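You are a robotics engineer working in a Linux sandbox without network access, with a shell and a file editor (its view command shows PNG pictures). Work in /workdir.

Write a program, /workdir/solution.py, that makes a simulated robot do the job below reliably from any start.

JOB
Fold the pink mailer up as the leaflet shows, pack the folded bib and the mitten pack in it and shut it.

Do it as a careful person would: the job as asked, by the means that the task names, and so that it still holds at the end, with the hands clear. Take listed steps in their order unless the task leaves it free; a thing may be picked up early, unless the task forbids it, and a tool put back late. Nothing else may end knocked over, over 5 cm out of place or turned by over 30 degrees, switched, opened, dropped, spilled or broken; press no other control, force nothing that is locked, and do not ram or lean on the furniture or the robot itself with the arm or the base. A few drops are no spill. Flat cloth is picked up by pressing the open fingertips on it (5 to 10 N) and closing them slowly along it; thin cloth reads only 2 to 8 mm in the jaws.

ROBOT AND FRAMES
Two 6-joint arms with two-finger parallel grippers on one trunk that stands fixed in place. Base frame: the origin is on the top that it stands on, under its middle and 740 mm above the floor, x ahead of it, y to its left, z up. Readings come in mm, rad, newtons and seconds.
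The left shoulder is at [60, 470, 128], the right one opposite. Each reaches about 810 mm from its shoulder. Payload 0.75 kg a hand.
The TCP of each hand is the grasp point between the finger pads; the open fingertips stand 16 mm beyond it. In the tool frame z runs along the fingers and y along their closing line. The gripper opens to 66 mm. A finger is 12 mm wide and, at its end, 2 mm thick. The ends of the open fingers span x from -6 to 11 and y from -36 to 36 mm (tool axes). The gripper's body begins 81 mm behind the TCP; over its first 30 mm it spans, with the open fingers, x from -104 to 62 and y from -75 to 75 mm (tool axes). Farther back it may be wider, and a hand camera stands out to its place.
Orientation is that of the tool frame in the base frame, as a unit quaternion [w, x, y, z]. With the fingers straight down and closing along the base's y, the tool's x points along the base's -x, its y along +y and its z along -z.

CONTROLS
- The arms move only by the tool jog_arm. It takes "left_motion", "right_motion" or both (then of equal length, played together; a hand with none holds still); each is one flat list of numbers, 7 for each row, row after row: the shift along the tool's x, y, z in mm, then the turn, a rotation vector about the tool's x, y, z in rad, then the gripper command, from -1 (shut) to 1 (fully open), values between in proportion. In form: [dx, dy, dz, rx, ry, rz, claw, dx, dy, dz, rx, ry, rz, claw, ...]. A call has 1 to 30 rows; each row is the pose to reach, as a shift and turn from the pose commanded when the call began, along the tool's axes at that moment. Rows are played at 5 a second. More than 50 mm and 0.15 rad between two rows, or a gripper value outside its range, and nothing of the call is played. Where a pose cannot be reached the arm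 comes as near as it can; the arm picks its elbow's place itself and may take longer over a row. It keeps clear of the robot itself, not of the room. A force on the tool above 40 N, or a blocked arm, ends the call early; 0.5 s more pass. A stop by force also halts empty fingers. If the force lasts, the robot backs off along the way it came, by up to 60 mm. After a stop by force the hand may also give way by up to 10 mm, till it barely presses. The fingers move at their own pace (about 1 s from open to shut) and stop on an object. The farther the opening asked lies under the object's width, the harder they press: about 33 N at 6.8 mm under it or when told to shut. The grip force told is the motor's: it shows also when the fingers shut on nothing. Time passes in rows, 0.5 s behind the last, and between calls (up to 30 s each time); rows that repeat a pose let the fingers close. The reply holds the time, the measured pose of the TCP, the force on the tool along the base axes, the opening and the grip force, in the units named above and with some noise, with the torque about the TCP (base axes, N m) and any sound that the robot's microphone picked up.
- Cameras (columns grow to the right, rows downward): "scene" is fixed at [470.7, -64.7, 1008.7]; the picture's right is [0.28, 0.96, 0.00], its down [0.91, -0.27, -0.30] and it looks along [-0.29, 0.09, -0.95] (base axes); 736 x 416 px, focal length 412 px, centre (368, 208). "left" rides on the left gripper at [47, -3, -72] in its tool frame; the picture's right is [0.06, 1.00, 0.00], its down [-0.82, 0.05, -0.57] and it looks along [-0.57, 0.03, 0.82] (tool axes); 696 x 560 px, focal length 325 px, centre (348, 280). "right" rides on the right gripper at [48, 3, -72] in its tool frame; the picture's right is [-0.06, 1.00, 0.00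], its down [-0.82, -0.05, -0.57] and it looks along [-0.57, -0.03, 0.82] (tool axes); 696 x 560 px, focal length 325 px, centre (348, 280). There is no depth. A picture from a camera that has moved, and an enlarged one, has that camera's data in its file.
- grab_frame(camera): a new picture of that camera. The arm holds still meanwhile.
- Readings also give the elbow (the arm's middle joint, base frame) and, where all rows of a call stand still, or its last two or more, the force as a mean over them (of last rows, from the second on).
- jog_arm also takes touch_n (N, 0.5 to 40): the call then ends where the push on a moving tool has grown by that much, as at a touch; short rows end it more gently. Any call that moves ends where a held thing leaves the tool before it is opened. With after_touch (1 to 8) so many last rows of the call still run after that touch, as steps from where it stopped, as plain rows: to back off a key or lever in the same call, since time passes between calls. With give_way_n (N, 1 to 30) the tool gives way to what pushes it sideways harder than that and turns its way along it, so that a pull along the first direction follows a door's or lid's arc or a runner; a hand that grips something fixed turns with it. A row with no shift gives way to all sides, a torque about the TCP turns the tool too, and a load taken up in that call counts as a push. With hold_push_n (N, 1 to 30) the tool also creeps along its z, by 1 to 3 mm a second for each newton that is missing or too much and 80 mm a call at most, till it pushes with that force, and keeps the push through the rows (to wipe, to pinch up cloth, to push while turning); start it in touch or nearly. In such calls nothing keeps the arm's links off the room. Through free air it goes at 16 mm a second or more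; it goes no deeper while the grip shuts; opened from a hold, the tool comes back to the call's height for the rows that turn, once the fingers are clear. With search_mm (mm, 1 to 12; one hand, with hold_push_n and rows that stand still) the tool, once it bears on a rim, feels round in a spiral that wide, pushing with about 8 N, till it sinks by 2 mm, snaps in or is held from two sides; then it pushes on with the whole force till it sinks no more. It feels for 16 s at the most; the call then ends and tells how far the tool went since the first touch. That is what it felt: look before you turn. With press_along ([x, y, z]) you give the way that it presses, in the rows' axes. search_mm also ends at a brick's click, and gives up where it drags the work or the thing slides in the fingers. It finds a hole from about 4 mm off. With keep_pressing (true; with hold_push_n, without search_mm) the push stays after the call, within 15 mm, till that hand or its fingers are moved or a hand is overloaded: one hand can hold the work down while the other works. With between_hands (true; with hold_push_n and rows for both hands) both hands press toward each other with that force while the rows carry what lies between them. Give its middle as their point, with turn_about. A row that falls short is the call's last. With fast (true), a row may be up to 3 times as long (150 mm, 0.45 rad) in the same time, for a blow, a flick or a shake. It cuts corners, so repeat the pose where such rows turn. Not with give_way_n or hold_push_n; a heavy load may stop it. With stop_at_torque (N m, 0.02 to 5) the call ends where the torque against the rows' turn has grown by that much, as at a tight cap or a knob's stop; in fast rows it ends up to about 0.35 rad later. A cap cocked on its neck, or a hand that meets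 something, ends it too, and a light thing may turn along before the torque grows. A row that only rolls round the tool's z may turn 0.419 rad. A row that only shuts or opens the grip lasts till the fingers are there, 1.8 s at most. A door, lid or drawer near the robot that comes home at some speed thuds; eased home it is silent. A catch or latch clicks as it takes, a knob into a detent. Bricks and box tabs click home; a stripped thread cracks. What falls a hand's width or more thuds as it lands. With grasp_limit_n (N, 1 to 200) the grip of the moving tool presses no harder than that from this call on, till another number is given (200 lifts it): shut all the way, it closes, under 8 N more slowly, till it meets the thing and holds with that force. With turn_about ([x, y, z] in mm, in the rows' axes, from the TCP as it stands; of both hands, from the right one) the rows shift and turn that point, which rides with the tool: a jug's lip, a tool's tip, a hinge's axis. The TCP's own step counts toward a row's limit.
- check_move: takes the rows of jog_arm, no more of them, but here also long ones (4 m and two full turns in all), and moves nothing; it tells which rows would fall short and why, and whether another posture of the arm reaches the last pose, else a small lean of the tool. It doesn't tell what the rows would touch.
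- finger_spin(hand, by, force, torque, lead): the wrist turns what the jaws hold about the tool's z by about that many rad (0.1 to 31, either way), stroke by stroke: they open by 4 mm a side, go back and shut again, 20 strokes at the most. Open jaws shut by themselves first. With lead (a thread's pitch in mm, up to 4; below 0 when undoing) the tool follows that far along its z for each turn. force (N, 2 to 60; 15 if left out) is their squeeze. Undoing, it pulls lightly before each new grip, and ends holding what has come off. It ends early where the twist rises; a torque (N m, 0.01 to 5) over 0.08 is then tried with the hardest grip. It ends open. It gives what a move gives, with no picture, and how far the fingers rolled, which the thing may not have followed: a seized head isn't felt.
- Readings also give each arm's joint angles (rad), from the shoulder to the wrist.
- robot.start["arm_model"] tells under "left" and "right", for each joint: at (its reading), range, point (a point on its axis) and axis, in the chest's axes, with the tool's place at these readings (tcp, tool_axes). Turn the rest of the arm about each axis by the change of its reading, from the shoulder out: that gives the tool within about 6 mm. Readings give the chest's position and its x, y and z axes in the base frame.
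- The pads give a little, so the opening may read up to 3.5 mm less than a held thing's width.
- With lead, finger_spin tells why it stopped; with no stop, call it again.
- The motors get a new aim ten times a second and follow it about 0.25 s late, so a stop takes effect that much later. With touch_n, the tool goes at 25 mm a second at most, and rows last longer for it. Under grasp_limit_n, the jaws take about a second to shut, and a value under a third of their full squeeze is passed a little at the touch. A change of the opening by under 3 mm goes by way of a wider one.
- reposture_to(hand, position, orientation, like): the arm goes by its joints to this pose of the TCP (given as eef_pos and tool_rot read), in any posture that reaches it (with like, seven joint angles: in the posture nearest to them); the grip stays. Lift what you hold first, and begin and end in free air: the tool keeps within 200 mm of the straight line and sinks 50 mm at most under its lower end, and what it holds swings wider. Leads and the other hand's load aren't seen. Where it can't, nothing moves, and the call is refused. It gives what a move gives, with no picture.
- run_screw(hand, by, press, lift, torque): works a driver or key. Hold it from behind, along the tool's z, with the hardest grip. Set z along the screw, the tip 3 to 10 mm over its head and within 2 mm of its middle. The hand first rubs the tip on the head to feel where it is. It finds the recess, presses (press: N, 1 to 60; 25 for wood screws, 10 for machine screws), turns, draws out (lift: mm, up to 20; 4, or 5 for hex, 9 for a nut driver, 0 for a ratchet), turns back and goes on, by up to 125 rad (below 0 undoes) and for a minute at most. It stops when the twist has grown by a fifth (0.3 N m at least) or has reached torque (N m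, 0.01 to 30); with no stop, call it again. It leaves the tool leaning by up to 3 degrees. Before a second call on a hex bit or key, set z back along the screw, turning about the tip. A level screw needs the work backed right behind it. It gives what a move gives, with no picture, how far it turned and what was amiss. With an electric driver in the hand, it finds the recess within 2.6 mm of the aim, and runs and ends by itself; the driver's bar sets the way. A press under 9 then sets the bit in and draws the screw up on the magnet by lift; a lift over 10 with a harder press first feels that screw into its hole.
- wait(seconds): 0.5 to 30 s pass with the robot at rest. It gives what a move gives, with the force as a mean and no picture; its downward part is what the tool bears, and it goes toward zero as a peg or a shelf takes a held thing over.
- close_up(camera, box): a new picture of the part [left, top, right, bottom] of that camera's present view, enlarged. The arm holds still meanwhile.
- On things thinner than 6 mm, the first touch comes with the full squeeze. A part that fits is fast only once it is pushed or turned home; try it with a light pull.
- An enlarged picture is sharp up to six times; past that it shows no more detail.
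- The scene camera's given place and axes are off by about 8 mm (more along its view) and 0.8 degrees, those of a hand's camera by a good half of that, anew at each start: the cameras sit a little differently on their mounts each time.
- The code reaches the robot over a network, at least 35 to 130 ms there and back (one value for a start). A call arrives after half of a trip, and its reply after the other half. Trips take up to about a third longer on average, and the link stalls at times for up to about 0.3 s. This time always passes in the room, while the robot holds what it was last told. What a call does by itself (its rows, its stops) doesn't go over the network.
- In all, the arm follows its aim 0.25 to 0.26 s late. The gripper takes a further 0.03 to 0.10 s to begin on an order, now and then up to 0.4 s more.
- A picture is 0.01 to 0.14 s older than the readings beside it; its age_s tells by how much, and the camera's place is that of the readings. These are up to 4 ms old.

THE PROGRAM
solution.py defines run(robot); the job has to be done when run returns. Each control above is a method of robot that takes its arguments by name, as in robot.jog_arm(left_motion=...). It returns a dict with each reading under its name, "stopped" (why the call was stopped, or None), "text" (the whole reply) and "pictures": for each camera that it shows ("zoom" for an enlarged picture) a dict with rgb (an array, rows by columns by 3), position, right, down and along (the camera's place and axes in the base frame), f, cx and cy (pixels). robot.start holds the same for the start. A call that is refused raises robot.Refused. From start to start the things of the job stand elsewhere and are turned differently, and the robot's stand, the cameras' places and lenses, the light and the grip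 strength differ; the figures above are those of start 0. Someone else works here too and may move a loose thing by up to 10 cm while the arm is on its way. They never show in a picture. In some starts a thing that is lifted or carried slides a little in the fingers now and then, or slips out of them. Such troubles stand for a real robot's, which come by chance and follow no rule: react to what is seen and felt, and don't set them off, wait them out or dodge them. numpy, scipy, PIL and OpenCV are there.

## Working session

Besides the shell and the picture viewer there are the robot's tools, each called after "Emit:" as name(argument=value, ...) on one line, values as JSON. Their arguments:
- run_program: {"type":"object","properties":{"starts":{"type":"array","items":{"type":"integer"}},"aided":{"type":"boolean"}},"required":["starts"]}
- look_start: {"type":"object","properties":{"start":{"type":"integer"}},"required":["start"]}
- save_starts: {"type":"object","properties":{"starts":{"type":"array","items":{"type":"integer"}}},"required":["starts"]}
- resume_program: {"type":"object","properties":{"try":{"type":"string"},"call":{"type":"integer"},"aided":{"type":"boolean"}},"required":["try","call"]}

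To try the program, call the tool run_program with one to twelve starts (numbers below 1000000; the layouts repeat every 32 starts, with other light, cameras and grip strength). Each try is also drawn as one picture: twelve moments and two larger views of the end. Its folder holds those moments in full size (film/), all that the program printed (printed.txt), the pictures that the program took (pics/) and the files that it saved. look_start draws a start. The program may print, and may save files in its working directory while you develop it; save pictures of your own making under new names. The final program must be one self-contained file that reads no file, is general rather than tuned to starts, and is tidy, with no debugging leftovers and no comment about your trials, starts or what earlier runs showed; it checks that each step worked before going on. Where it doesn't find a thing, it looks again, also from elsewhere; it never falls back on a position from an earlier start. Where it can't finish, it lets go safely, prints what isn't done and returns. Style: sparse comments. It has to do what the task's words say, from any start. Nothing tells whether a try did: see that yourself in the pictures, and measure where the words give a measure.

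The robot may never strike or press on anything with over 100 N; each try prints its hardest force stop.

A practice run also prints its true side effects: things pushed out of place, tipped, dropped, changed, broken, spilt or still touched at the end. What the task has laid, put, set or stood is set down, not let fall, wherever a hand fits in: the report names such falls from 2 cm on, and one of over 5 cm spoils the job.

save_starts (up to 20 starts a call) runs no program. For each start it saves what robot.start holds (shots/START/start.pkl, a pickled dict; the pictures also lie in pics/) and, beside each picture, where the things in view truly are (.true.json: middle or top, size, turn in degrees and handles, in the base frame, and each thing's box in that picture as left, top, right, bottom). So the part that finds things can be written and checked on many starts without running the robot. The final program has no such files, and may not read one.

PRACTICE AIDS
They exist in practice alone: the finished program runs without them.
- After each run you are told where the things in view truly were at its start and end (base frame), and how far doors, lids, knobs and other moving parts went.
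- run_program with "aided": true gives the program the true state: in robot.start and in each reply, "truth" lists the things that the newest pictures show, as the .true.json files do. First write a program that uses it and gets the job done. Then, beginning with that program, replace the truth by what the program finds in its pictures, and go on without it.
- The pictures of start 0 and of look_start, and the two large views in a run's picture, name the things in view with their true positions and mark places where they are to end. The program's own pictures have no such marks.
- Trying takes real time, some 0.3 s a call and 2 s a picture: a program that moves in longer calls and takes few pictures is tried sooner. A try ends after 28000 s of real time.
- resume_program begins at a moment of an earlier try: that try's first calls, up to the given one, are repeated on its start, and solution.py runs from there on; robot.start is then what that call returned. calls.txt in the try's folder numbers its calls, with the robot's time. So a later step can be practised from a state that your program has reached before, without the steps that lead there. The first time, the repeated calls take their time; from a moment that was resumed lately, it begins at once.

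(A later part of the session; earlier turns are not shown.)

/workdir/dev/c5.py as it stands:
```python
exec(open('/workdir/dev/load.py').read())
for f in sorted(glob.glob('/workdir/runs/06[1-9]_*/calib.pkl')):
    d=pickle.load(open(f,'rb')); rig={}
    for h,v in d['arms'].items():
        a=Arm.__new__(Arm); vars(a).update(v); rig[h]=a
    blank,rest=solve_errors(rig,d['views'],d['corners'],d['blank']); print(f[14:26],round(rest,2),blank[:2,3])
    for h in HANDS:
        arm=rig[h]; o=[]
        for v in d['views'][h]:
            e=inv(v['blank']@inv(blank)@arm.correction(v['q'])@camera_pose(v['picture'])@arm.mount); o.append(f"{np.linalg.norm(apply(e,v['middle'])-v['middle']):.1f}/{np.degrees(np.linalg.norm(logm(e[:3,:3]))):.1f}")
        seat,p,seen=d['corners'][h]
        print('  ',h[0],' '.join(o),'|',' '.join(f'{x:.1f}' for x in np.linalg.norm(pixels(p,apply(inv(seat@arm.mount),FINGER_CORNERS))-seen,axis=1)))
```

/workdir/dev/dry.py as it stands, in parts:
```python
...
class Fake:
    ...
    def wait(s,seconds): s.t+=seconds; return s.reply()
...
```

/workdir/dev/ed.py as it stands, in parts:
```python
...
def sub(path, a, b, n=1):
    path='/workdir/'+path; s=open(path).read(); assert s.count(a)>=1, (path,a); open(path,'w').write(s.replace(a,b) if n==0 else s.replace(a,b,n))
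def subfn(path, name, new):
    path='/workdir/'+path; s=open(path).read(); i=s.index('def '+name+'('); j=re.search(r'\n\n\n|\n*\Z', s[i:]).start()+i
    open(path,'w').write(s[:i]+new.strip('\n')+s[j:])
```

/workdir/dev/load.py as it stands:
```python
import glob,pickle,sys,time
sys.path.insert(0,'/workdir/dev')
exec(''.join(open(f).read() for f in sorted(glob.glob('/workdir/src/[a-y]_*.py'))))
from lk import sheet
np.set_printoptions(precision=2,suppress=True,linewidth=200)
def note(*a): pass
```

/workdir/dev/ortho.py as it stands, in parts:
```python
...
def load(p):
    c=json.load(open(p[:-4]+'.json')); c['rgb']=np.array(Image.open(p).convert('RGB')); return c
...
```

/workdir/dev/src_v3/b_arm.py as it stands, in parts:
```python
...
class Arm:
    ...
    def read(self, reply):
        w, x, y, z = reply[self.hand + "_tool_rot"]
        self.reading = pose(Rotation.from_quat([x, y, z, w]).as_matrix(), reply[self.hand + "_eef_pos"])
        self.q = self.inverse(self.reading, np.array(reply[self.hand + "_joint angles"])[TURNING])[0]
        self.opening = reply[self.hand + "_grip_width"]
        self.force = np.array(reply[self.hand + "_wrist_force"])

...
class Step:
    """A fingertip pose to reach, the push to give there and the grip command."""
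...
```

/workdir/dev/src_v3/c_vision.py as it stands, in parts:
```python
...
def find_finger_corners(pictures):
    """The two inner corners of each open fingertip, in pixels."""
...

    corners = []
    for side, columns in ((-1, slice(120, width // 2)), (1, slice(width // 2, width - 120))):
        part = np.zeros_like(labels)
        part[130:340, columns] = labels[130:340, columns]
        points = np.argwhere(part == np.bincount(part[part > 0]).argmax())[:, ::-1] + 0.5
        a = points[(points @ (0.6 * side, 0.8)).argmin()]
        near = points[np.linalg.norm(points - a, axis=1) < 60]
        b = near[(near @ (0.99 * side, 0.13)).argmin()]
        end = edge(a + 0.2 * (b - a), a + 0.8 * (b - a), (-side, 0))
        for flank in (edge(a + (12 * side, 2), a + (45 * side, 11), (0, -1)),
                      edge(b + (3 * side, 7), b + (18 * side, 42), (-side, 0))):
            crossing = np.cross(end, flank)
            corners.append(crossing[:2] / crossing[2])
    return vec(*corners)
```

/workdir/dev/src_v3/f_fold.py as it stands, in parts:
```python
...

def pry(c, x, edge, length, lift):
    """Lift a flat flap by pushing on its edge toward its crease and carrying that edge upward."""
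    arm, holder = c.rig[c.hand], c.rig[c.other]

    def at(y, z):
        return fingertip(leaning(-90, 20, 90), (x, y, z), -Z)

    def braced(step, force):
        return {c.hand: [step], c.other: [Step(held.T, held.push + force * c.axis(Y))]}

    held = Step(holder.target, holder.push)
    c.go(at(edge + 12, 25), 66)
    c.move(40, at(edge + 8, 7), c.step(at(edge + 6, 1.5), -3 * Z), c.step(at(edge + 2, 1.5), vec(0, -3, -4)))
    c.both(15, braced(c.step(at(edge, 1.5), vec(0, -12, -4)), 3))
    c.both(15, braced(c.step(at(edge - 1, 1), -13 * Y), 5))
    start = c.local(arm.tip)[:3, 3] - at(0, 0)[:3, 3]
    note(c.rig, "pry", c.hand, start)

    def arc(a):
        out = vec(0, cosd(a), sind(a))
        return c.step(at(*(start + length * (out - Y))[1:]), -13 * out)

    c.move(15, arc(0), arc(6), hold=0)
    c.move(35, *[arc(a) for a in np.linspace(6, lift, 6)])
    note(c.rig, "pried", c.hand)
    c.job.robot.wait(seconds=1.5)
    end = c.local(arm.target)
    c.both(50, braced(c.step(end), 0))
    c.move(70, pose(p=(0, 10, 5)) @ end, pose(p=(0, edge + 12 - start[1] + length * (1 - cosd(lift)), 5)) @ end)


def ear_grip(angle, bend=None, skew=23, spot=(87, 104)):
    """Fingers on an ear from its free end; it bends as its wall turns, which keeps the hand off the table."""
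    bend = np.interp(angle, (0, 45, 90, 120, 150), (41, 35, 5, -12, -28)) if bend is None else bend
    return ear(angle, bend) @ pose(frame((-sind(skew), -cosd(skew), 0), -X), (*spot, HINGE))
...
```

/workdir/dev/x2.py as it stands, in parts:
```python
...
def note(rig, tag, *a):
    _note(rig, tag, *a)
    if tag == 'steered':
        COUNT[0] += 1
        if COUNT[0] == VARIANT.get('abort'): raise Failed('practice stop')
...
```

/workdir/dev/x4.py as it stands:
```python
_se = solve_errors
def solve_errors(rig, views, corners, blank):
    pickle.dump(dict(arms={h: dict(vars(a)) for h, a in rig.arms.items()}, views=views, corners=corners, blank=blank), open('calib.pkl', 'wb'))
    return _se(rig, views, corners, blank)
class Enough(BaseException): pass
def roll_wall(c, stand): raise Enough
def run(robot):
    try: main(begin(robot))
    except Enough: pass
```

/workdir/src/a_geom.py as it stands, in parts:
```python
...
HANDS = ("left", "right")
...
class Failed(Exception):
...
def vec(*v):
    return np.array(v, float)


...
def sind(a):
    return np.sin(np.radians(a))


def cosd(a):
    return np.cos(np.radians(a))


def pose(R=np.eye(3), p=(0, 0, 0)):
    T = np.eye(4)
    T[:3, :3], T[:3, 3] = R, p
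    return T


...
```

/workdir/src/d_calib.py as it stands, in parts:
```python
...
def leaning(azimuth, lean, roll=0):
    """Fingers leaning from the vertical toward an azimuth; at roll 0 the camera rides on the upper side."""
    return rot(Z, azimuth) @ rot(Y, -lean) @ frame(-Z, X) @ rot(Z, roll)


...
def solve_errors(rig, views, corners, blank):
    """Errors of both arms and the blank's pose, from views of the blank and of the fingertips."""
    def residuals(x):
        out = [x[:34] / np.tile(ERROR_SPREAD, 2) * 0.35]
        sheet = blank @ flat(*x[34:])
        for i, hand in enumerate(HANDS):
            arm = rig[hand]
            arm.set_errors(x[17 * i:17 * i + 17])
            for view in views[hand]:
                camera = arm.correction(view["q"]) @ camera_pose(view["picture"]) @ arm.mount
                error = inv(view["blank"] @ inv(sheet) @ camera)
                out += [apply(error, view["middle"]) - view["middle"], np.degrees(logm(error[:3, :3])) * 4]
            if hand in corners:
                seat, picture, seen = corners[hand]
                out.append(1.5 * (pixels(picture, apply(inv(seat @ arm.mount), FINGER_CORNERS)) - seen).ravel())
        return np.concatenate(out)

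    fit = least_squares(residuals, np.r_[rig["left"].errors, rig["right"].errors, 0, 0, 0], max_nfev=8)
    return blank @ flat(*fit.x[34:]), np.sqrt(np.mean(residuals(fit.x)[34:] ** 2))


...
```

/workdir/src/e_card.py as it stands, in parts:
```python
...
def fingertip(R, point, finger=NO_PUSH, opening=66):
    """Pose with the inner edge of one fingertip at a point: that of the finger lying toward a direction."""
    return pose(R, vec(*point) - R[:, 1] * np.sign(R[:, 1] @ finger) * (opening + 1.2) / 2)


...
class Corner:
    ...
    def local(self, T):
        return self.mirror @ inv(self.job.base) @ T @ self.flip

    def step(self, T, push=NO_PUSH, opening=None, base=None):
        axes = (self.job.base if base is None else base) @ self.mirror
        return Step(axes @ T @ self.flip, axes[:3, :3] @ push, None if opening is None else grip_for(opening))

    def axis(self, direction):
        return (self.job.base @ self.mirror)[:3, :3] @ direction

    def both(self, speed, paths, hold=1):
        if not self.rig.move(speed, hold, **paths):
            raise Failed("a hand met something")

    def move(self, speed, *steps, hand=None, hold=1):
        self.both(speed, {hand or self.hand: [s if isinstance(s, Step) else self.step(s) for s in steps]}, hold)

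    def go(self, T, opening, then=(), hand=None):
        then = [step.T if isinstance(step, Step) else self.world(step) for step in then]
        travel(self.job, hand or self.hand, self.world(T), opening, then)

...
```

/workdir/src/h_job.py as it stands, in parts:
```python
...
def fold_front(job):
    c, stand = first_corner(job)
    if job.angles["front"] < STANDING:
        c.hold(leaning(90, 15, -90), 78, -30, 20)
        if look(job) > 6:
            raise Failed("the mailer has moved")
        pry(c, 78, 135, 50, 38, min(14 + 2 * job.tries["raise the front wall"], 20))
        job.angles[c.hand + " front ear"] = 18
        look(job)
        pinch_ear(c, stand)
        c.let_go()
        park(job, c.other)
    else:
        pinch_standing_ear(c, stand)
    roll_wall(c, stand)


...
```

View /tmp/a.png

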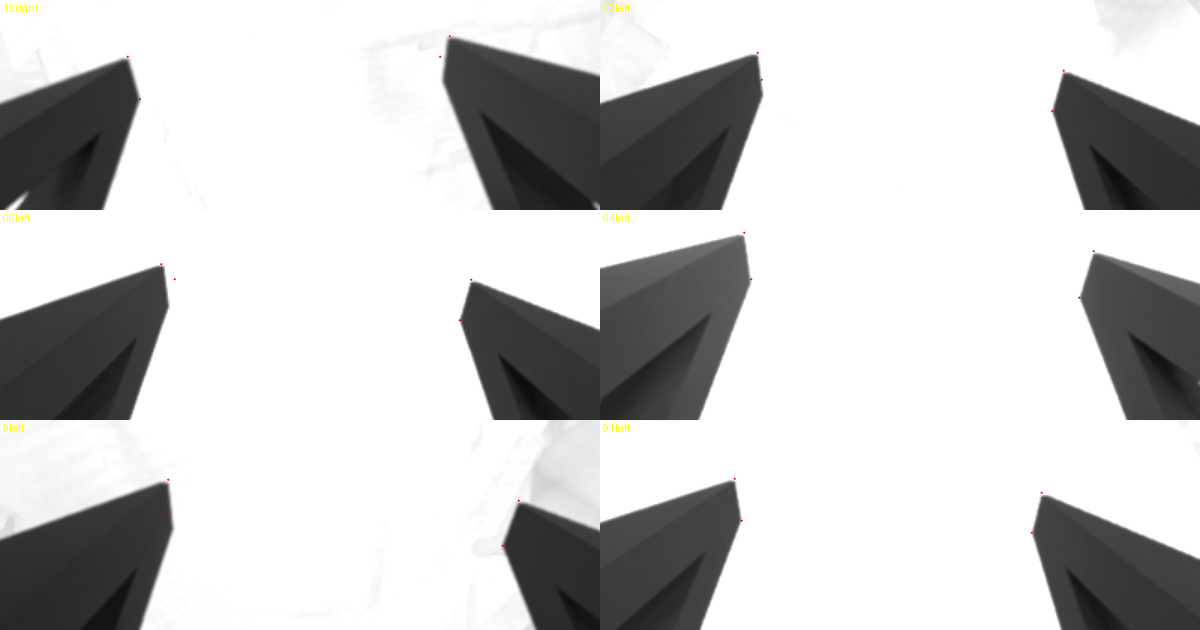

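```bash
cd /workdir; sed -i 's/(0.99 \* side, 0.13)/(0.99 * side, -0.13)/' src/c_vision.py; sed -i "s/^    blank,rest=solve/    for h in HANDS: d['corners'][h]=(*d['corners'][h][:2],find_finger_corners([v['picture'] for v in d['views'][h]]))\n    blank,rest=solve/" dev/c5.py; python3 dev/c5.py; cat > dev/c7.py <<'P'
exec(open('/workdir/dev/load.py').read())
from PIL import Image
L=[]
for r in sorted(glob.glob('/workdir/runs/05[678]_*')+glob.glob('/workdir/runs/060_*')):
    for h in HANDS:
        fs=sorted(glob.glob(f'{r}/pics/*_{h}.png'))[1:9]
        c=find_finger_corners([{'rgb':np.array(Image.open(f).convert('RGB'))} for f in fs])
        w=np.linalg.norm(c[0]-c[2]); L.append((np.linalg.norm(c[0]-c[1])/w,np.linalg.norm(c[2]-c[3])/w,np.linalg.norm(c[1]-c[3])/w))
L=np.array(L)*100; print(len(L),L.mean(0),L.min(0),L.max(0))
P
python3 dev/c7.py
```

```text
061_start12/ 0.31 [154.91 -63.38]
   l 0.4/0.1 0.5/0.1 0.3/0.1 0.7/0.0 0.1/0.1 0.7/0.1 0.2/0.1 0.9/0.2 | 0.5 0.2 0.3 0.1
   r 0.3/0.2 0.6/0.1 0.2/0.1 0.5/0.1 0.8/0.2 0.5/0.1 0.4/0.3 0.3/0.1 | 0.1 0.1 0.4 0.3
061_start15/ 0.24 [173.63  70.21]
   l 0.4/0.1 0.4/0.0 0.4/0.1 0.3/0.1 0.5/0.1 0.2/0.0 0.7/0.1 0.2/0.1 | 0.4 0.2 0.0 0.1
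   r 0.4/0.1 0.3/0.1 0.4/0.0 0.7/0.1 0.4/0.1 0.3/0.1 0.5/0.1 0.4/0.0 | 0.3 0.1 0.5 0.3
061_start63/ 0.39 [169.39  53.79]
   l 0.7/0.2 0.1/0.1 0.4/0.2 0.7/0.3 0.4/0.2 0.5/0.1 0.2/0.2 1.0/0.2 | 0.6 0.7 0.3 0.2
   r 0.3/0.2 0.3/0.2 0.1/0.1 0.5/0.1 0.7/0.1 0.8/0.2 0.6/0.3 0.5/0.1 | 0.3 0.2 0.6 0.5
061_start64/ 0.35 [208.69  46.84]
   l 0.6/0.1 0.7/0.1 0.3/0.1 0.5/0.2 0.7/0.2 0.6/0.0 0.6/0.2 1.3/0.0 | 0.5 0.3 0.2 0.1
   r 1.0/0.1 0.2/0.1 0.6/0.1 0.7/0.1 0.5/0.1 0.5/0.1 0.7/0.1 1.0/0.1 | 0.3 0.2 0.7 0.5
061_start66/ 0.34 [265.1   40.52]
   l 0.4/0.1 0.6/0.0 0.4/0.1 0.1/0.0 0.3/0.1 0.5/0.1 0.4/0.1 0.3/0.1 | 0.6 0.4 0.4 0.3
   r 0.8/0.0 0.4/0.3 0.6/0.0 0.3/0.1 0.8/0.2 0.7/0.2 0.7/0.3 0.6/0.0 | 0.4 0.4 0.6 0.4
061_start88/ 0.34 [249.38 -25.99]
   l 0.5/0.1 0.7/0.1 0.6/0.1 0.7/0.1 0.5/0.0 0.2/0.1 0.4/0.1 0.9/0.1 | 0.6 0.3 0.2 0.2
   r 0.1/0.1 0.6/0.1 0.5/0.0 0.5/0.1 0.6/0.1 0.9/0.1 0.5/0.1 0.6/0.1 | 0.4 0.2 0.9 0.7
061_start9/c 0.31 [193.89  -2.07]
   l 0.3/0.1 0.3/0.1 0.2/0.1 0.4/0.1 0.3/0.1 0.3/0.1 0.3/0.1 0.9/0.2 | 0.7 0.6 0.2 0.1
   r 0.1/0.0 0.6/0.1 0.3/0.0 0.4/0.2 0.4/0.1 0.8/0.2 0.3/0.1 0.5/0.0 | 0.5 0.4 0.8 0.6
061_start91/ 0.26 [209.01 -49.79]
   l 0.2/0.1 0.1/0.1 0.2/0.0 0.6/0.0 0.4/0.0 0.3/0.1 0.3/0.1 0.5/0.2 | 0.5 0.4 0.3 0.2
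   r 0.7/0.1 0.6/0.1 0.4/0.1 0.4/0.1 0.3/0.1 0.1/0.3 0.2/0.2 0.3/0.1 | 0.1 0.1 0.2 0.2
82 [14.06 14.05 93.94] [13.23 13.54 92.98] [14.81 14.83 94.56]
```

```bash
cd /workdir; python3 - <<'P'
import sys; sys.path.insert(0,'dev')
from ed import *
sub('src/d_calib.py','''    return blank
''','''    if rest > 3:
        raise Failed("the views of the blank do not agree")
    return blank
''')
subfn('src/f_fold.py','pry','''
def pry(c, x, edge, length, lift):
    """Lift a flat flap by pushing on its edge toward its crease and carrying that edge upward."""
    arm, holder = c.rig[c.hand], c.rig[c.other]

    def at(y, z):
        return fingertip(leaning(-90, 20, 90), (x, y, z), -Z)

    def reached():
        return (c.local(arm.tip) - at(0, 0))[1:3, 3]

    def braced(step, force):
        return {c.hand: [step], c.other: [Step(held.T, held.push + force * c.axis(Y))]}

    held = Step(holder.target, holder.push)
    c.go(at(edge + 12, 25), 66)
    c.move(40, at(edge + 8, 7), c.step(at(edge + 6, 1.5), -3 * Z), c.step(at(edge + 2, 1.5), vec(0, -3, -4)))
    c.both(15, braced(c.step(at(edge, 1.5), vec(0, -12, -4)), 4))
    note(c.rig, "edge", c.hand, reached())
    c.move(15, c.step(at(*reached()), vec(0, -13, -3)))
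    y, z = reached()
    note(c.rig, "pry", c.hand, reached())

    def arc(a):
        return c.step(at(y + length * (cosd(a) - 1), z + length * sind(a)), -13 * vec(0, cosd(a), sind(a)))

    c.move(15, arc(0), arc(6), hold=0)
    c.move(35, *map(arc, np.linspace(6, lift, 6)))
    note(c.rig, "pried", c.hand)
    c.job.robot.wait(seconds=1.5)
    end = c.local(arm.target)
    c.both(50, braced(c.step(end), 0))
    c.move(70, pose(p=(0, 10, 5)) @ end, at(edge + 12, z + length * sind(lift) + 5))
''')
sub('src/h_job.py',', min(14 + 2 * job.tries["raise the front wall"], 20))',')')
sub('src/h_job.py','78, -30, 20)','78, -30, 26)')
P
dev/mk.sh dev/x4.py; cat > dev/pr.sh <<'P'
cd /workdir; for d in runs/$1_*; do grep -h -A2 " edge " $d/log.txt 2>/dev/null | grep -v TXT | sed -E 's/(fol|mit):[^ ]* ?//g; s/P [-0-9,]* //; s/[LR]outer=[-0-9]* ?//g; s/(edge|pry) . [-0-9,]* e [-0-9,]*//; s/pried . [-0-9,]*//' | grep -v '^--' | paste - - - | sed -E "s/#[0-9]+ //g; s/^/$(basename $d | sed 's/.*_start//') /" | cut -c1-190; done
P
```

```text
(no output)
```

Emit:
run_program(starts=[64,91,15,66], aided=true)

```text
start 64: the program ran to its end; ended at 472 s after 207 calls; force stops 1, the hardest at 40 N; side effects: gift box right front ear is still touched; picture: runs/062_start64/film.png
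truly, at the start (base frame, mm): pink mailer middle [220.0, 46.0, 2.0], turned 124.0 degrees; folded bib middle [203.0, -349.0, 9.0], turned 58.0 degrees; mitten pack middle [119.0, 347.0, 9.0], turned -138.0 degrees; pink mailer left inner wall middle [325.0, -111.0, 2.0], turned to 0.0 degrees (shut 90.0, open 0.0); pink mailer left wall top middle [306.0, -83.0, 2.0], turned to 0.0 degrees (shut 90.0, open 0.0); pink mailer left outer wall middle [286.0, -54.0, 2.0], turned to -0.0 degrees (shut 90.0, open 0.0); pink mailer left front ear middle [350.0, 2.0, 2.0], turned to -0.0 degrees (shut 90.0, open 0.0); pink mailer left back ear middle [210.0, -91.0, 2.0], turned to 0.0 degrees (shut 90.0, open 0.0); pink mailer front wall middle [290.0, 93.0, 2.0], turned to 0.0 degrees (shut 90.0, open 0.0); pink mailer right front ear middle [229.0, 183.0, 2.0], turned to -0.0 degrees (shut 90.0, open 0.0); pink mailer back wall middle [148.0, -2.0, 2.0], turned to -0.0 degrees (shut 90.0, open 0.0); pink mailer left lid wing middle [135.0, -132.0, 2.0], turned to 0.0 degrees (shut 90.0, open 0.0); pink mailer lid middle [79.0, -49.0, 2.0], turned to -0.0 degrees (shut 90.0, open 0.0); pink mailer right outer wall middle [153.0, 145.0, 2.0], turned to -0.0 degrees (shut 90.0, open 0.0); pink mailer right inner wall middle [114.0, 203.0, 2.0], turned to 0.0 degrees (shut 90.0, open 0.0); pink mailer right back ear middle [89.0, 89.0, 2.0], turned to 0.0 degrees (shut 90.0, open 0.0)
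truly, at the end (base frame, mm): pink mailer middle [234.0, 12.0, 2.0], turned 121.0 degrees; folded bib middle [232.0, -450.0, 9.0], turned -1.0 degrees; pink mailer inside top [231.0, 10.0, 3.0], turned 121.0 degrees; mitten pack middle [240.0, 450.0, 9.0], turned 0.0 degrees; pink mailer right front ear middle [254.0, 144.0, 17.0], turned to 40.3 degrees (shut 90.0, open 0.0); pink mailer right outer wall middle [173.0, 115.0, 2.0], turned to 0.0 degrees (shut 90.0, open 0.0); pink mailer right wall top middle [155.0, 145.0, 2.0], turned to -0.0 degrees (shut 90.0, open 0.0); pink mailer front wall middle [307.0, 56.0, 2.0], turned to 0.0 degrees (shut 90.0, open 0.0); pink mailer right inner wall middle [137.0, 175.0, 2.0], turned to -0.0 degrees (shut 90.0, open 0.0); pink mailer right back ear middle [106.0, 63.0, 2.0], turned to 0.0 degrees (shut 90.0, open 0.0); pink mailer back wall middle [161.0, -32.0, 2.0], turned to -0.0 degrees (shut 90.0, open 0.0); pink mailer left front ear middle [362.0, -38.0, 2.0], turned to 0.2 degrees (shut 90.0, open 0.0); pink mailer left outer wall middle [296.0, -91.0, 2.0], turned to 0.0 degrees (shut 90.0, open 0.0); pink mailer right lid wing middle [37.0, 11.0, 2.0], turned to 0.1 degrees (shut 90.0, open 0.0); pink mailer left wall top middle [314.0, -121.0, 2.0], turned to -0.1 degrees (shut 90.0, open 0.0); pink mailer left back ear middle [218.0, -124.0, 2.0], turned to 0.1 degrees (shut 90.0, open 0.0)
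truly, parts that move: pink mailer left inner wall turns from 90 (shut) to 0 (open) degrees: 0 at the start, 0 to 0 on the way, -0 at the end; pink mailer left wall top turns from 90 (shut) to 0 (open) degrees: 0 at the start, -0.1 to 0 on the way, -0.1 at the end; pink mailer left outer wall turns from 90 (shut) to 0 (open) degrees: -0 at the start, -0 to 0.2 on the way, 0 at the end; pink mailer left front ear turns from 90 (shut) to 0 (open) degrees: -0 at the start, -0 to 0.2 on the way, 0.2 at the end; pink mailer left back ear turns from 90 (shut) to 0 (open) degrees: 0 at the start, 0 to 0.1 on the way, 0.1 at the end; pink mailer front wall turns from 90 (shut) to 0 (open) degrees: 0 at the start, 0 to 0.1 on the way, 0 at the end; pink mailer right front ear turns from 90 (shut) to 0 (open) degrees: -0 at the start, -0.2 to 49.2 on the way, 40.3 at the end; pink mailer back wall turns from 90 (shut) to 0 (open) degrees: -0 at the start, -0.1 to -0 on the way, -0 at the end

start 91: the program ran to its end; ended at 240 s after 102 calls; force stops 0; side effects: gift box left front ear is still touched; picture: runs/062_start91/film.png
truly, at the start (base frame, mm): pink mailer middle [214.0, -49.0, 2.0], turned 85.0 degrees; folded bib middle [210.0, -365.0, 9.0], turned -110.0 degrees; pink mailer inside top [210.0, -48.0, 3.0], turned 85.0 degrees; pink mailer right front ear middle [308.0, 52.0, 2.0], turned to -0.0 degrees (shut 90.0, open 0.0); pink mailer right wall top middle [229.0, 105.0, 2.0], turned to 0.0 degrees (shut 90.0, open 0.0); pink mailer right outer wall middle [226.0, 71.0, 2.0], turned to -0.0 degrees (shut 90.0, open 0.0); pink mailer left front ear middle [288.0, -165.0, 2.0], turned to -0.0 degrees (shut 90.0, open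 0.0); pink mailer right inner wall middle [232.0, 140.0, 2.0], turned to 0.0 degrees (shut 90.0, open 0.0); pink mailer front wall middle [299.0, -57.0, 2.0], turned to 0.0 degrees (shut 90.0, open 0.0); pink mailer left outer wall middle [203.0, -168.0, 2.0], turned to -0.0 degrees (shut 90.0, open 0.0); pink mailer left wall top middle [200.0, -203.0, 2.0], turned to 0.0 degrees (shut 90.0, open 0.0); pink mailer left inner wall middle [197.0, -237.0, 2.0], turned to 0.0 degrees (shut 90.0, open 0.0); pink mailer right back ear middle [141.0, 67.0, 2.0], turned to 0.0 degrees (shut 90.0, open 0.0); pink mailer left back ear middle [120.0, -149.0, 2.0], turned to 0.0 degrees (shut 90.0, open 0.0); pink mailer back wall middle [129.0, -41.0, 2.0], turned to -0.0 degrees (shut 90.0, open 0.0); pink mailer right lid wing middle [55.0, 67.0, 2.0], turned to 0.0 degrees (shut 90.0, open 0.0)
truly, at the end (base frame, mm): pink mailer middle [216.0, -47.0, 2.0], turned 85.0 degrees; folded bib middle [236.0, -450.0, 9.0], turned 180.0 degrees; pink mailer inside top [212.0, -47.0, 3.0], turned 85.0 degrees; mitten pack middle [231.0, 453.0, 9.0], turned -180.0 degrees; pink mailer left front ear middle [290.0, -158.0, 17.0], turned to 40.3 degrees (shut 90.0, open 0.0); pink mailer left outer wall middle [205.0, -167.0, 2.0], turned to 0.0 degrees (shut 90.0, open 0.0); pink mailer left wall top middle [201.0, -201.0, 2.0], turned to -0.0 degrees (shut 90.0, open 0.0); pink mailer front wall middle [300.0, -55.0, 2.0], turned to 0.0 degrees (shut 90.0, open 0.0); pink mailer left inner wall middle [198.0, -235.0, 2.0], turned to -0.0 degrees (shut 90.0, open 0.0); pink mailer left back ear middle [122.0, -148.0, 2.0], turned to -0.0 degrees (shut 90.0, open 0.0); pink mailer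 back wall middle [130.0, -39.0, 2.0], turned to -0.1 degrees (shut 90.0, open 0.0); pink mailer right front ear middle [309.0, 53.0, 2.0], turned to 0.1 degrees (shut 90.0, open 0.0); pink mailer right outer wall middle [227.0, 72.0, 2.0], turned to 0.3 degrees (shut 90.0, open 0.0); pink mailer left lid wing middle [37.0, -131.0, 2.0], turned to 0.0 degrees (shut 90.0, open 0.0); pink mailer right wall top middle [230.0, 107.0, 2.0], turned to -0.0 degrees (shut 90.0, open 0.0); pink mailer right back ear middle [142.0, 69.0, 2.0], turned to -0.0 degrees (shut 90.0, open 0.0)
truly, parts that move: pink mailer right front ear turns from 90 (shut) to 0 (open) degrees: -0 at the start, -0 to 0.1 on the way, 0.1 at the end; pink mailer right wall top turns from 90 (shut) to 0 (open) degrees: 0 at the start, 0 to 0 on the way, -0 at the end; pink mailer right outer wall turns from 90 (shut) to 0 (open) degrees: -0 at the start, -0 to 0.3 on the way, 0.3 at the end; pink mailer left front ear turns from 90 (shut) to 0 (open) degrees: -0 at the start, -0 to 40.3 on the way, 40.3 at the end; pink mailer right inner wall turns from 90 (shut) to 0 (open) degrees: 0 at the start, 0 to 0 on the way, -0 at the end; pink mailer front wall turns from 90 (shut) to 0 (open) degrees: 0 at the start, 0 to 0.1 on the way, 0 at the end; pink mailer left outer wall turns from 90 (shut) to 0 (open) degrees: -0 at the start, -0 to -0 on the way, 0 at the end; pink mailer left wall top turns from 90 (shut) to 0 (open) degrees: 0 at the start, 0 to 0 on the way, -0 at the end

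start 15: the program ran to its end; ended at 228 s after 98 calls; force stops 0; side effects: gift box right front ear is still touched; picture: runs/062_start15/film.png
truly, at the start (base frame, mm): pink mailer middle [172.0, 68.0, 2.0], turned 121.0 degrees; folded bib middle [102.0, -304.0, 9.0], turned -60.0 degrees; pink mailer inside top [169.0, 66.0, 3.0], turned 121.0 degrees; mitten pack middle [288.0, 310.0, 9.0], turned -11.0 degrees; pink mailer left front ear middle [300.0, 18.0, 2.0], turned to -0.0 degrees (shut 90.0, open 0.0); pink mailer left inner wall middle [269.0, -94.0, 2.0], turned to 0.0 degrees (shut 90.0, open 0.0); pink mailer left wall top middle [252.0, -64.0, 2.0], turned to 0.0 degrees (shut 90.0, open 0.0); pink mailer left outer wall middle [234.0, -35.0, 2.0], turned to -0.0 degrees (shut 90.0, open 0.0); pink mailer front wall middle [246.0, 112.0, 2.0], turned to 0.0 degrees (shut 90.0, open 0.0); pink mailer left back ear middle [156.0, -68.0, 2.0], turned to 0.0 degrees (shut 90.0, open 0.0); pink mailer right front ear middle [189.0, 205.0, 2.0], turned to -0.0 degrees (shut 90.0, open 0.0); pink mailer back wall middle [99.0, 25.0, 2.0], turned to -0.0 degrees (shut 90.0, open 0.0); pink mailer left lid wing middle [78.0, -105.0, 2.0], turned to 0.0 degrees (shut 90.0, open 0.0); pink mailer right outer wall middle [111.0, 171.0, 2.0], turned to -0.0 degrees (shut 90.0, open 0.0); pink mailer right wall top middle [93.0, 201.0, 2.0], turned to 0.0 degrees (shut 90.0, open 0.0); pink mailer lid middle [27.0, -19.0, 2.0], turned to -0.0 degrees (shut 90.0, open 0.0)
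truly, at the end (base frame, mm): pink mailer middle [174.0, 66.0, 2.0], turned 121.0 degrees; folded bib middle [225.0, -453.0, 9.0], turned 180.0 degrees; pink mailer inside top [171.0, 64.0, 3.0], turned 121.0 degrees; mitten pack middle [226.0, 450.0, 9.0], turned 0.0 degrees; pink mailer right front ear middle [193.0, 198.0, 17.0], turned to 40.2 degrees (shut 90.0, open 0.0); pink mailer right outer wall middle [113.0, 169.0, 2.0], turned to 0.0 degrees (shut 90.0, open 0.0); pink mailer right wall top middle [95.0, 199.0, 2.0], turned to -0.0 degrees (shut 90.0, open 0.0); pink mailer front wall middle [247.0, 110.0, 2.0], turned to -0.0 degrees (shut 90.0, open 0.0); pink mailer right inner wall middle [77.0, 228.0, 2.0], turned to -0.0 degrees (shut 90.0, open 0.0); pink mailer right back ear middle [46.0, 116.0, 2.0], turned to -0.0 degrees (shut 90.0, open 0.0); pink mailer back wall middle [101.0, 22.0, 2.0], turned to -0.0 degrees (shut 90.0, open 0.0); pink mailer left front ear middle [302.0, 16.0, 2.0], turned to 0.0 degrees (shut 90.0, open 0.0); pink mailer left outer wall middle [236.0, -37.0, 2.0], turned to 0.0 degrees (shut 90.0, open 0.0); pink mailer right lid wing middle [-23.0, 65.0, 2.0], turned to -0.0 degrees (shut 90.0, open 0.0); pink mailer left wall top middle [254.0, -67.0, 2.0], turned to -0.0 degrees (shut 90.0, open 0.0); pink mailer left back ear middle [158.0, -70.0, 2.0], turned to -0.0 degrees (shut 90.0, open 0.0)
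truly, parts that move: pink mailer left front ear turns from 90 (shut) to 0 (open) degrees: -0 at the start, -0 to -0 on the way, 0 at the end; pink mailer left inner wall turns from 90 (shut) to 0 (open) degrees: 0 at the start, 0 to 0 on the way, -0 at the end; pink mailer left wall top turns from 90 (shut) to 0 (open) degrees: 0 at the start, 0 to 0 on the way, -0 at the end; pink mailer left outer wall turns from 90 (shut) to 0 (open) degrees: -0 at the start, -0 to -0 on the way, 0 at the end; pink mailer front wall turns from 90 (shut) to 0 (open) degrees: 0 at the start, 0 to 0.1 on the way, -0 at the end; pink mailer left back ear turns from 90 (shut) to 0 (open) degrees: 0 at the start, 0 to 0 on the way, -0 at the end; pink mailer right front ear turns from 90 (shut) to 0 (open) degrees: -0 at the start, -0.1 to 40.2 on the way, 40.2 at the end; pink mailer back wall turns from 90 (shut) to 0 (open) degrees: -0 at the start, -0.1 to -0 on the way, -0 at the end

start 66: the program ran to its end; ended at 233 s after 99 calls; force stops 0; side effects: gift box right front ear is still touched; picture: runs/062_start66/film.png
truly, at the start (base frame, mm): pink mailer middle [265.0, 45.0, 2.0], turned 93.0 degrees; folded bib middle [202.0, -252.0, 9.0], turned 127.0 degrees; pink mailer inside top [261.0, 45.0, 3.0], turned 93.0 degrees; mitten pack middle [50.0, 242.0, 9.0], turned -55.0 degrees; pink mailer left front ear middle [355.0, -58.0, 2.0], turned to -0.0 degrees (shut 90.0, open 0.0); pink mailer left outer wall middle [272.0, -74.0, 2.0], turned to -0.0 degrees (shut 90.0, open 0.0); pink mailer left wall top middle [274.0, -109.0, 2.0], turned to 0.0 degrees (shut 90.0, open 0.0); pink mailer left inner wall middle [276.0, -143.0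, 2.0], turned to 0.0 degrees (shut 90.0, open 0.0); pink mailer front wall middle [350.0, 50.0, 2.0], turned to 0.0 degrees (shut 90.0, open 0.0); pink mailer right front ear middle [343.0, 159.0, 2.0], turned to -0.0 degrees (shut 90.0, open 0.0); pink mailer left back ear middle [187.0, -68.0, 2.0], turned to 0.0 degrees (shut 90.0, open 0.0); pink mailer right inner wall middle [255.0, 234.0, 2.0], turned to 0.0 degrees (shut 90.0, open 0.0); pink mailer right wall top middle [257.0, 200.0, 2.0], turned to 0.0 degrees (shut 90.0, open 0.0); pink mailer back wall middle [180.0, 40.0, 2.0], turned to -0.0 degrees (shut 90.0, open 0.0); pink mailer right outer wall middle [258.0, 165.0, 2.0], turned to -0.0 degrees (shut 90.0, open 0.0); pink mailer left lid wing middle [102.0, -64.0, 2.0], turned to 0.0 degrees (shut 90.0, open 0.0)
truly, at the end (base frame, mm): pink mailer middle [267.0, 42.0, 2.0], turned 93.0 degrees; folded bib middle [228.0, -448.0, 9.0], turned 0.0 degrees; pink mailer inside top [263.0, 41.0, 3.0], turned 93.0 degrees; mitten pack middle [228.0, 457.0, 9.0], turned 0.0 degrees; pink mailer right front ear middle [346.0, 149.0, 17.0], turned to 40.3 degrees (shut 90.0, open 0.0); pink mailer right outer wall middle [261.0, 161.0, 2.0], turned to 0.0 degrees (shut 90.0, open 0.0); pink mailer right wall top middle [259.0, 196.0, 2.0], turned to -0.0 degrees (shut 90.0, open 0.0); pink mailer front wall middle [352.0, 46.0, 2.0], turned to -0.0 degrees (shut 90.0, open 0.0); pink mailer right inner wall middle [257.0, 230.0, 2.0], turned to -0.0 degrees (shut 90.0, open 0.0); pink mailer right back ear middle [177.0, 146.0, 2.0], turned to 0.0 degrees (shut 90.0, open 0.0); pink mailer back wall middle [182.0, 37.0, 2.0], turned to -0.0 degrees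 (shut 90.0, open 0.0); pink mailer left front ear middle [357.0, -62.0, 2.0], turned to 0.0 degrees (shut 90.0, open 0.0); pink mailer left outer wall middle [274.0, -78.0, 2.0], turned to 0.0 degrees (shut 90.0, open 0.0); pink mailer right lid wing middle [92.0, 132.0, 2.0], turned to 0.0 degrees (shut 90.0, open 0.0); pink mailer left wall top middle [276.0, -113.0, 2.0], turned to -0.0 degrees (shut 90.0, open 0.0); pink mailer left back ear middle [189.0, -72.0, 2.0], turned to -0.0 degrees (shut 90.0, open 0.0)
truly, parts that move: pink mailer left front ear turns from 90 (shut) to 0 (open) degrees: -0 at the start, -0 to -0 on the way, 0 at the end; pink mailer left outer wall turns from 90 (shut) to 0 (open) degrees: -0 at the start, -0 to 0.1 on the way, 0 at the end; pink mailer left wall top turns from 90 (shut) to 0 (open) degrees: 0 at the start, 0 to 0 on the way, -0 at the end; pink mailer left inner wall turns from 90 (shut) to 0 (open) degrees: 0 at the start, 0 to 0 on the way, -0 at the end; pink mailer front wall turns from 90 (shut) to 0 (open) degrees: 0 at the start, 0 to 0.1 on the way, -0 at the end; pink mailer right front ear turns from 90 (shut) to 0 (open) degrees: -0 at the start, -0 to 40.3 on the way, 40.3 at the end; pink mailer left back ear turns from 90 (shut) to 0 (open) degrees: 0 at the start, 0 to 0 on the way, -0 at the end; pink mailer right inner wall turns from 90 (shut) to 0 (open) degrees: 0 at the start, 0 to 0 on the way, -0 at the end
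```

```bash
cd /workdir; bash dev/pr.sh 062
```

```text
15  F21/27 133.7,0.4 | 	 F26/28 132.8,0.4 | B173,67,2	 e 0,2,-3 F18/28 | Rfront_ear=34
64  F16/28 132.9,0.1 | B220,45,2	 F26/28 132.4,0.0 | 	 e 1,-8,2 F4/27 | B220,44,2 Rfront_ear=1
64  F16/25 133.5,0.3 | 	 F22/27 132.6,0.1 | B227,30,2	 e 1,-9,2 F4/27 | Rfront_ear=1
64  F20/27 133.1,0.0 | 	 F27/29 132.7,0.0 | B228,23,2	 e -1,-8,2 F2/29 | B229,22,2 Rfront_ear=3
64  F20/26 133.6,-0.2 | B233,14,2 Rfront_ear=1	 F28/29 132.2,0.1 | B233,13,2	 e 0,-7,1 F4/28 | Rfront_ear=48
66  F19/27 133.8,-0.2 | B265,44,2	 F24/28 133.4,0.0 | B266,44,2	 e 0,2,-3 F17/28 | B266,43,2 Rfront_ear=34
91  F25/19 134.7,-0.7 | 	 F28/24 133.0,-0.2 | B215,-48,2	 e -2,-1,-2 F27/17 | B215,-47,2 Lfront_ear=35
```

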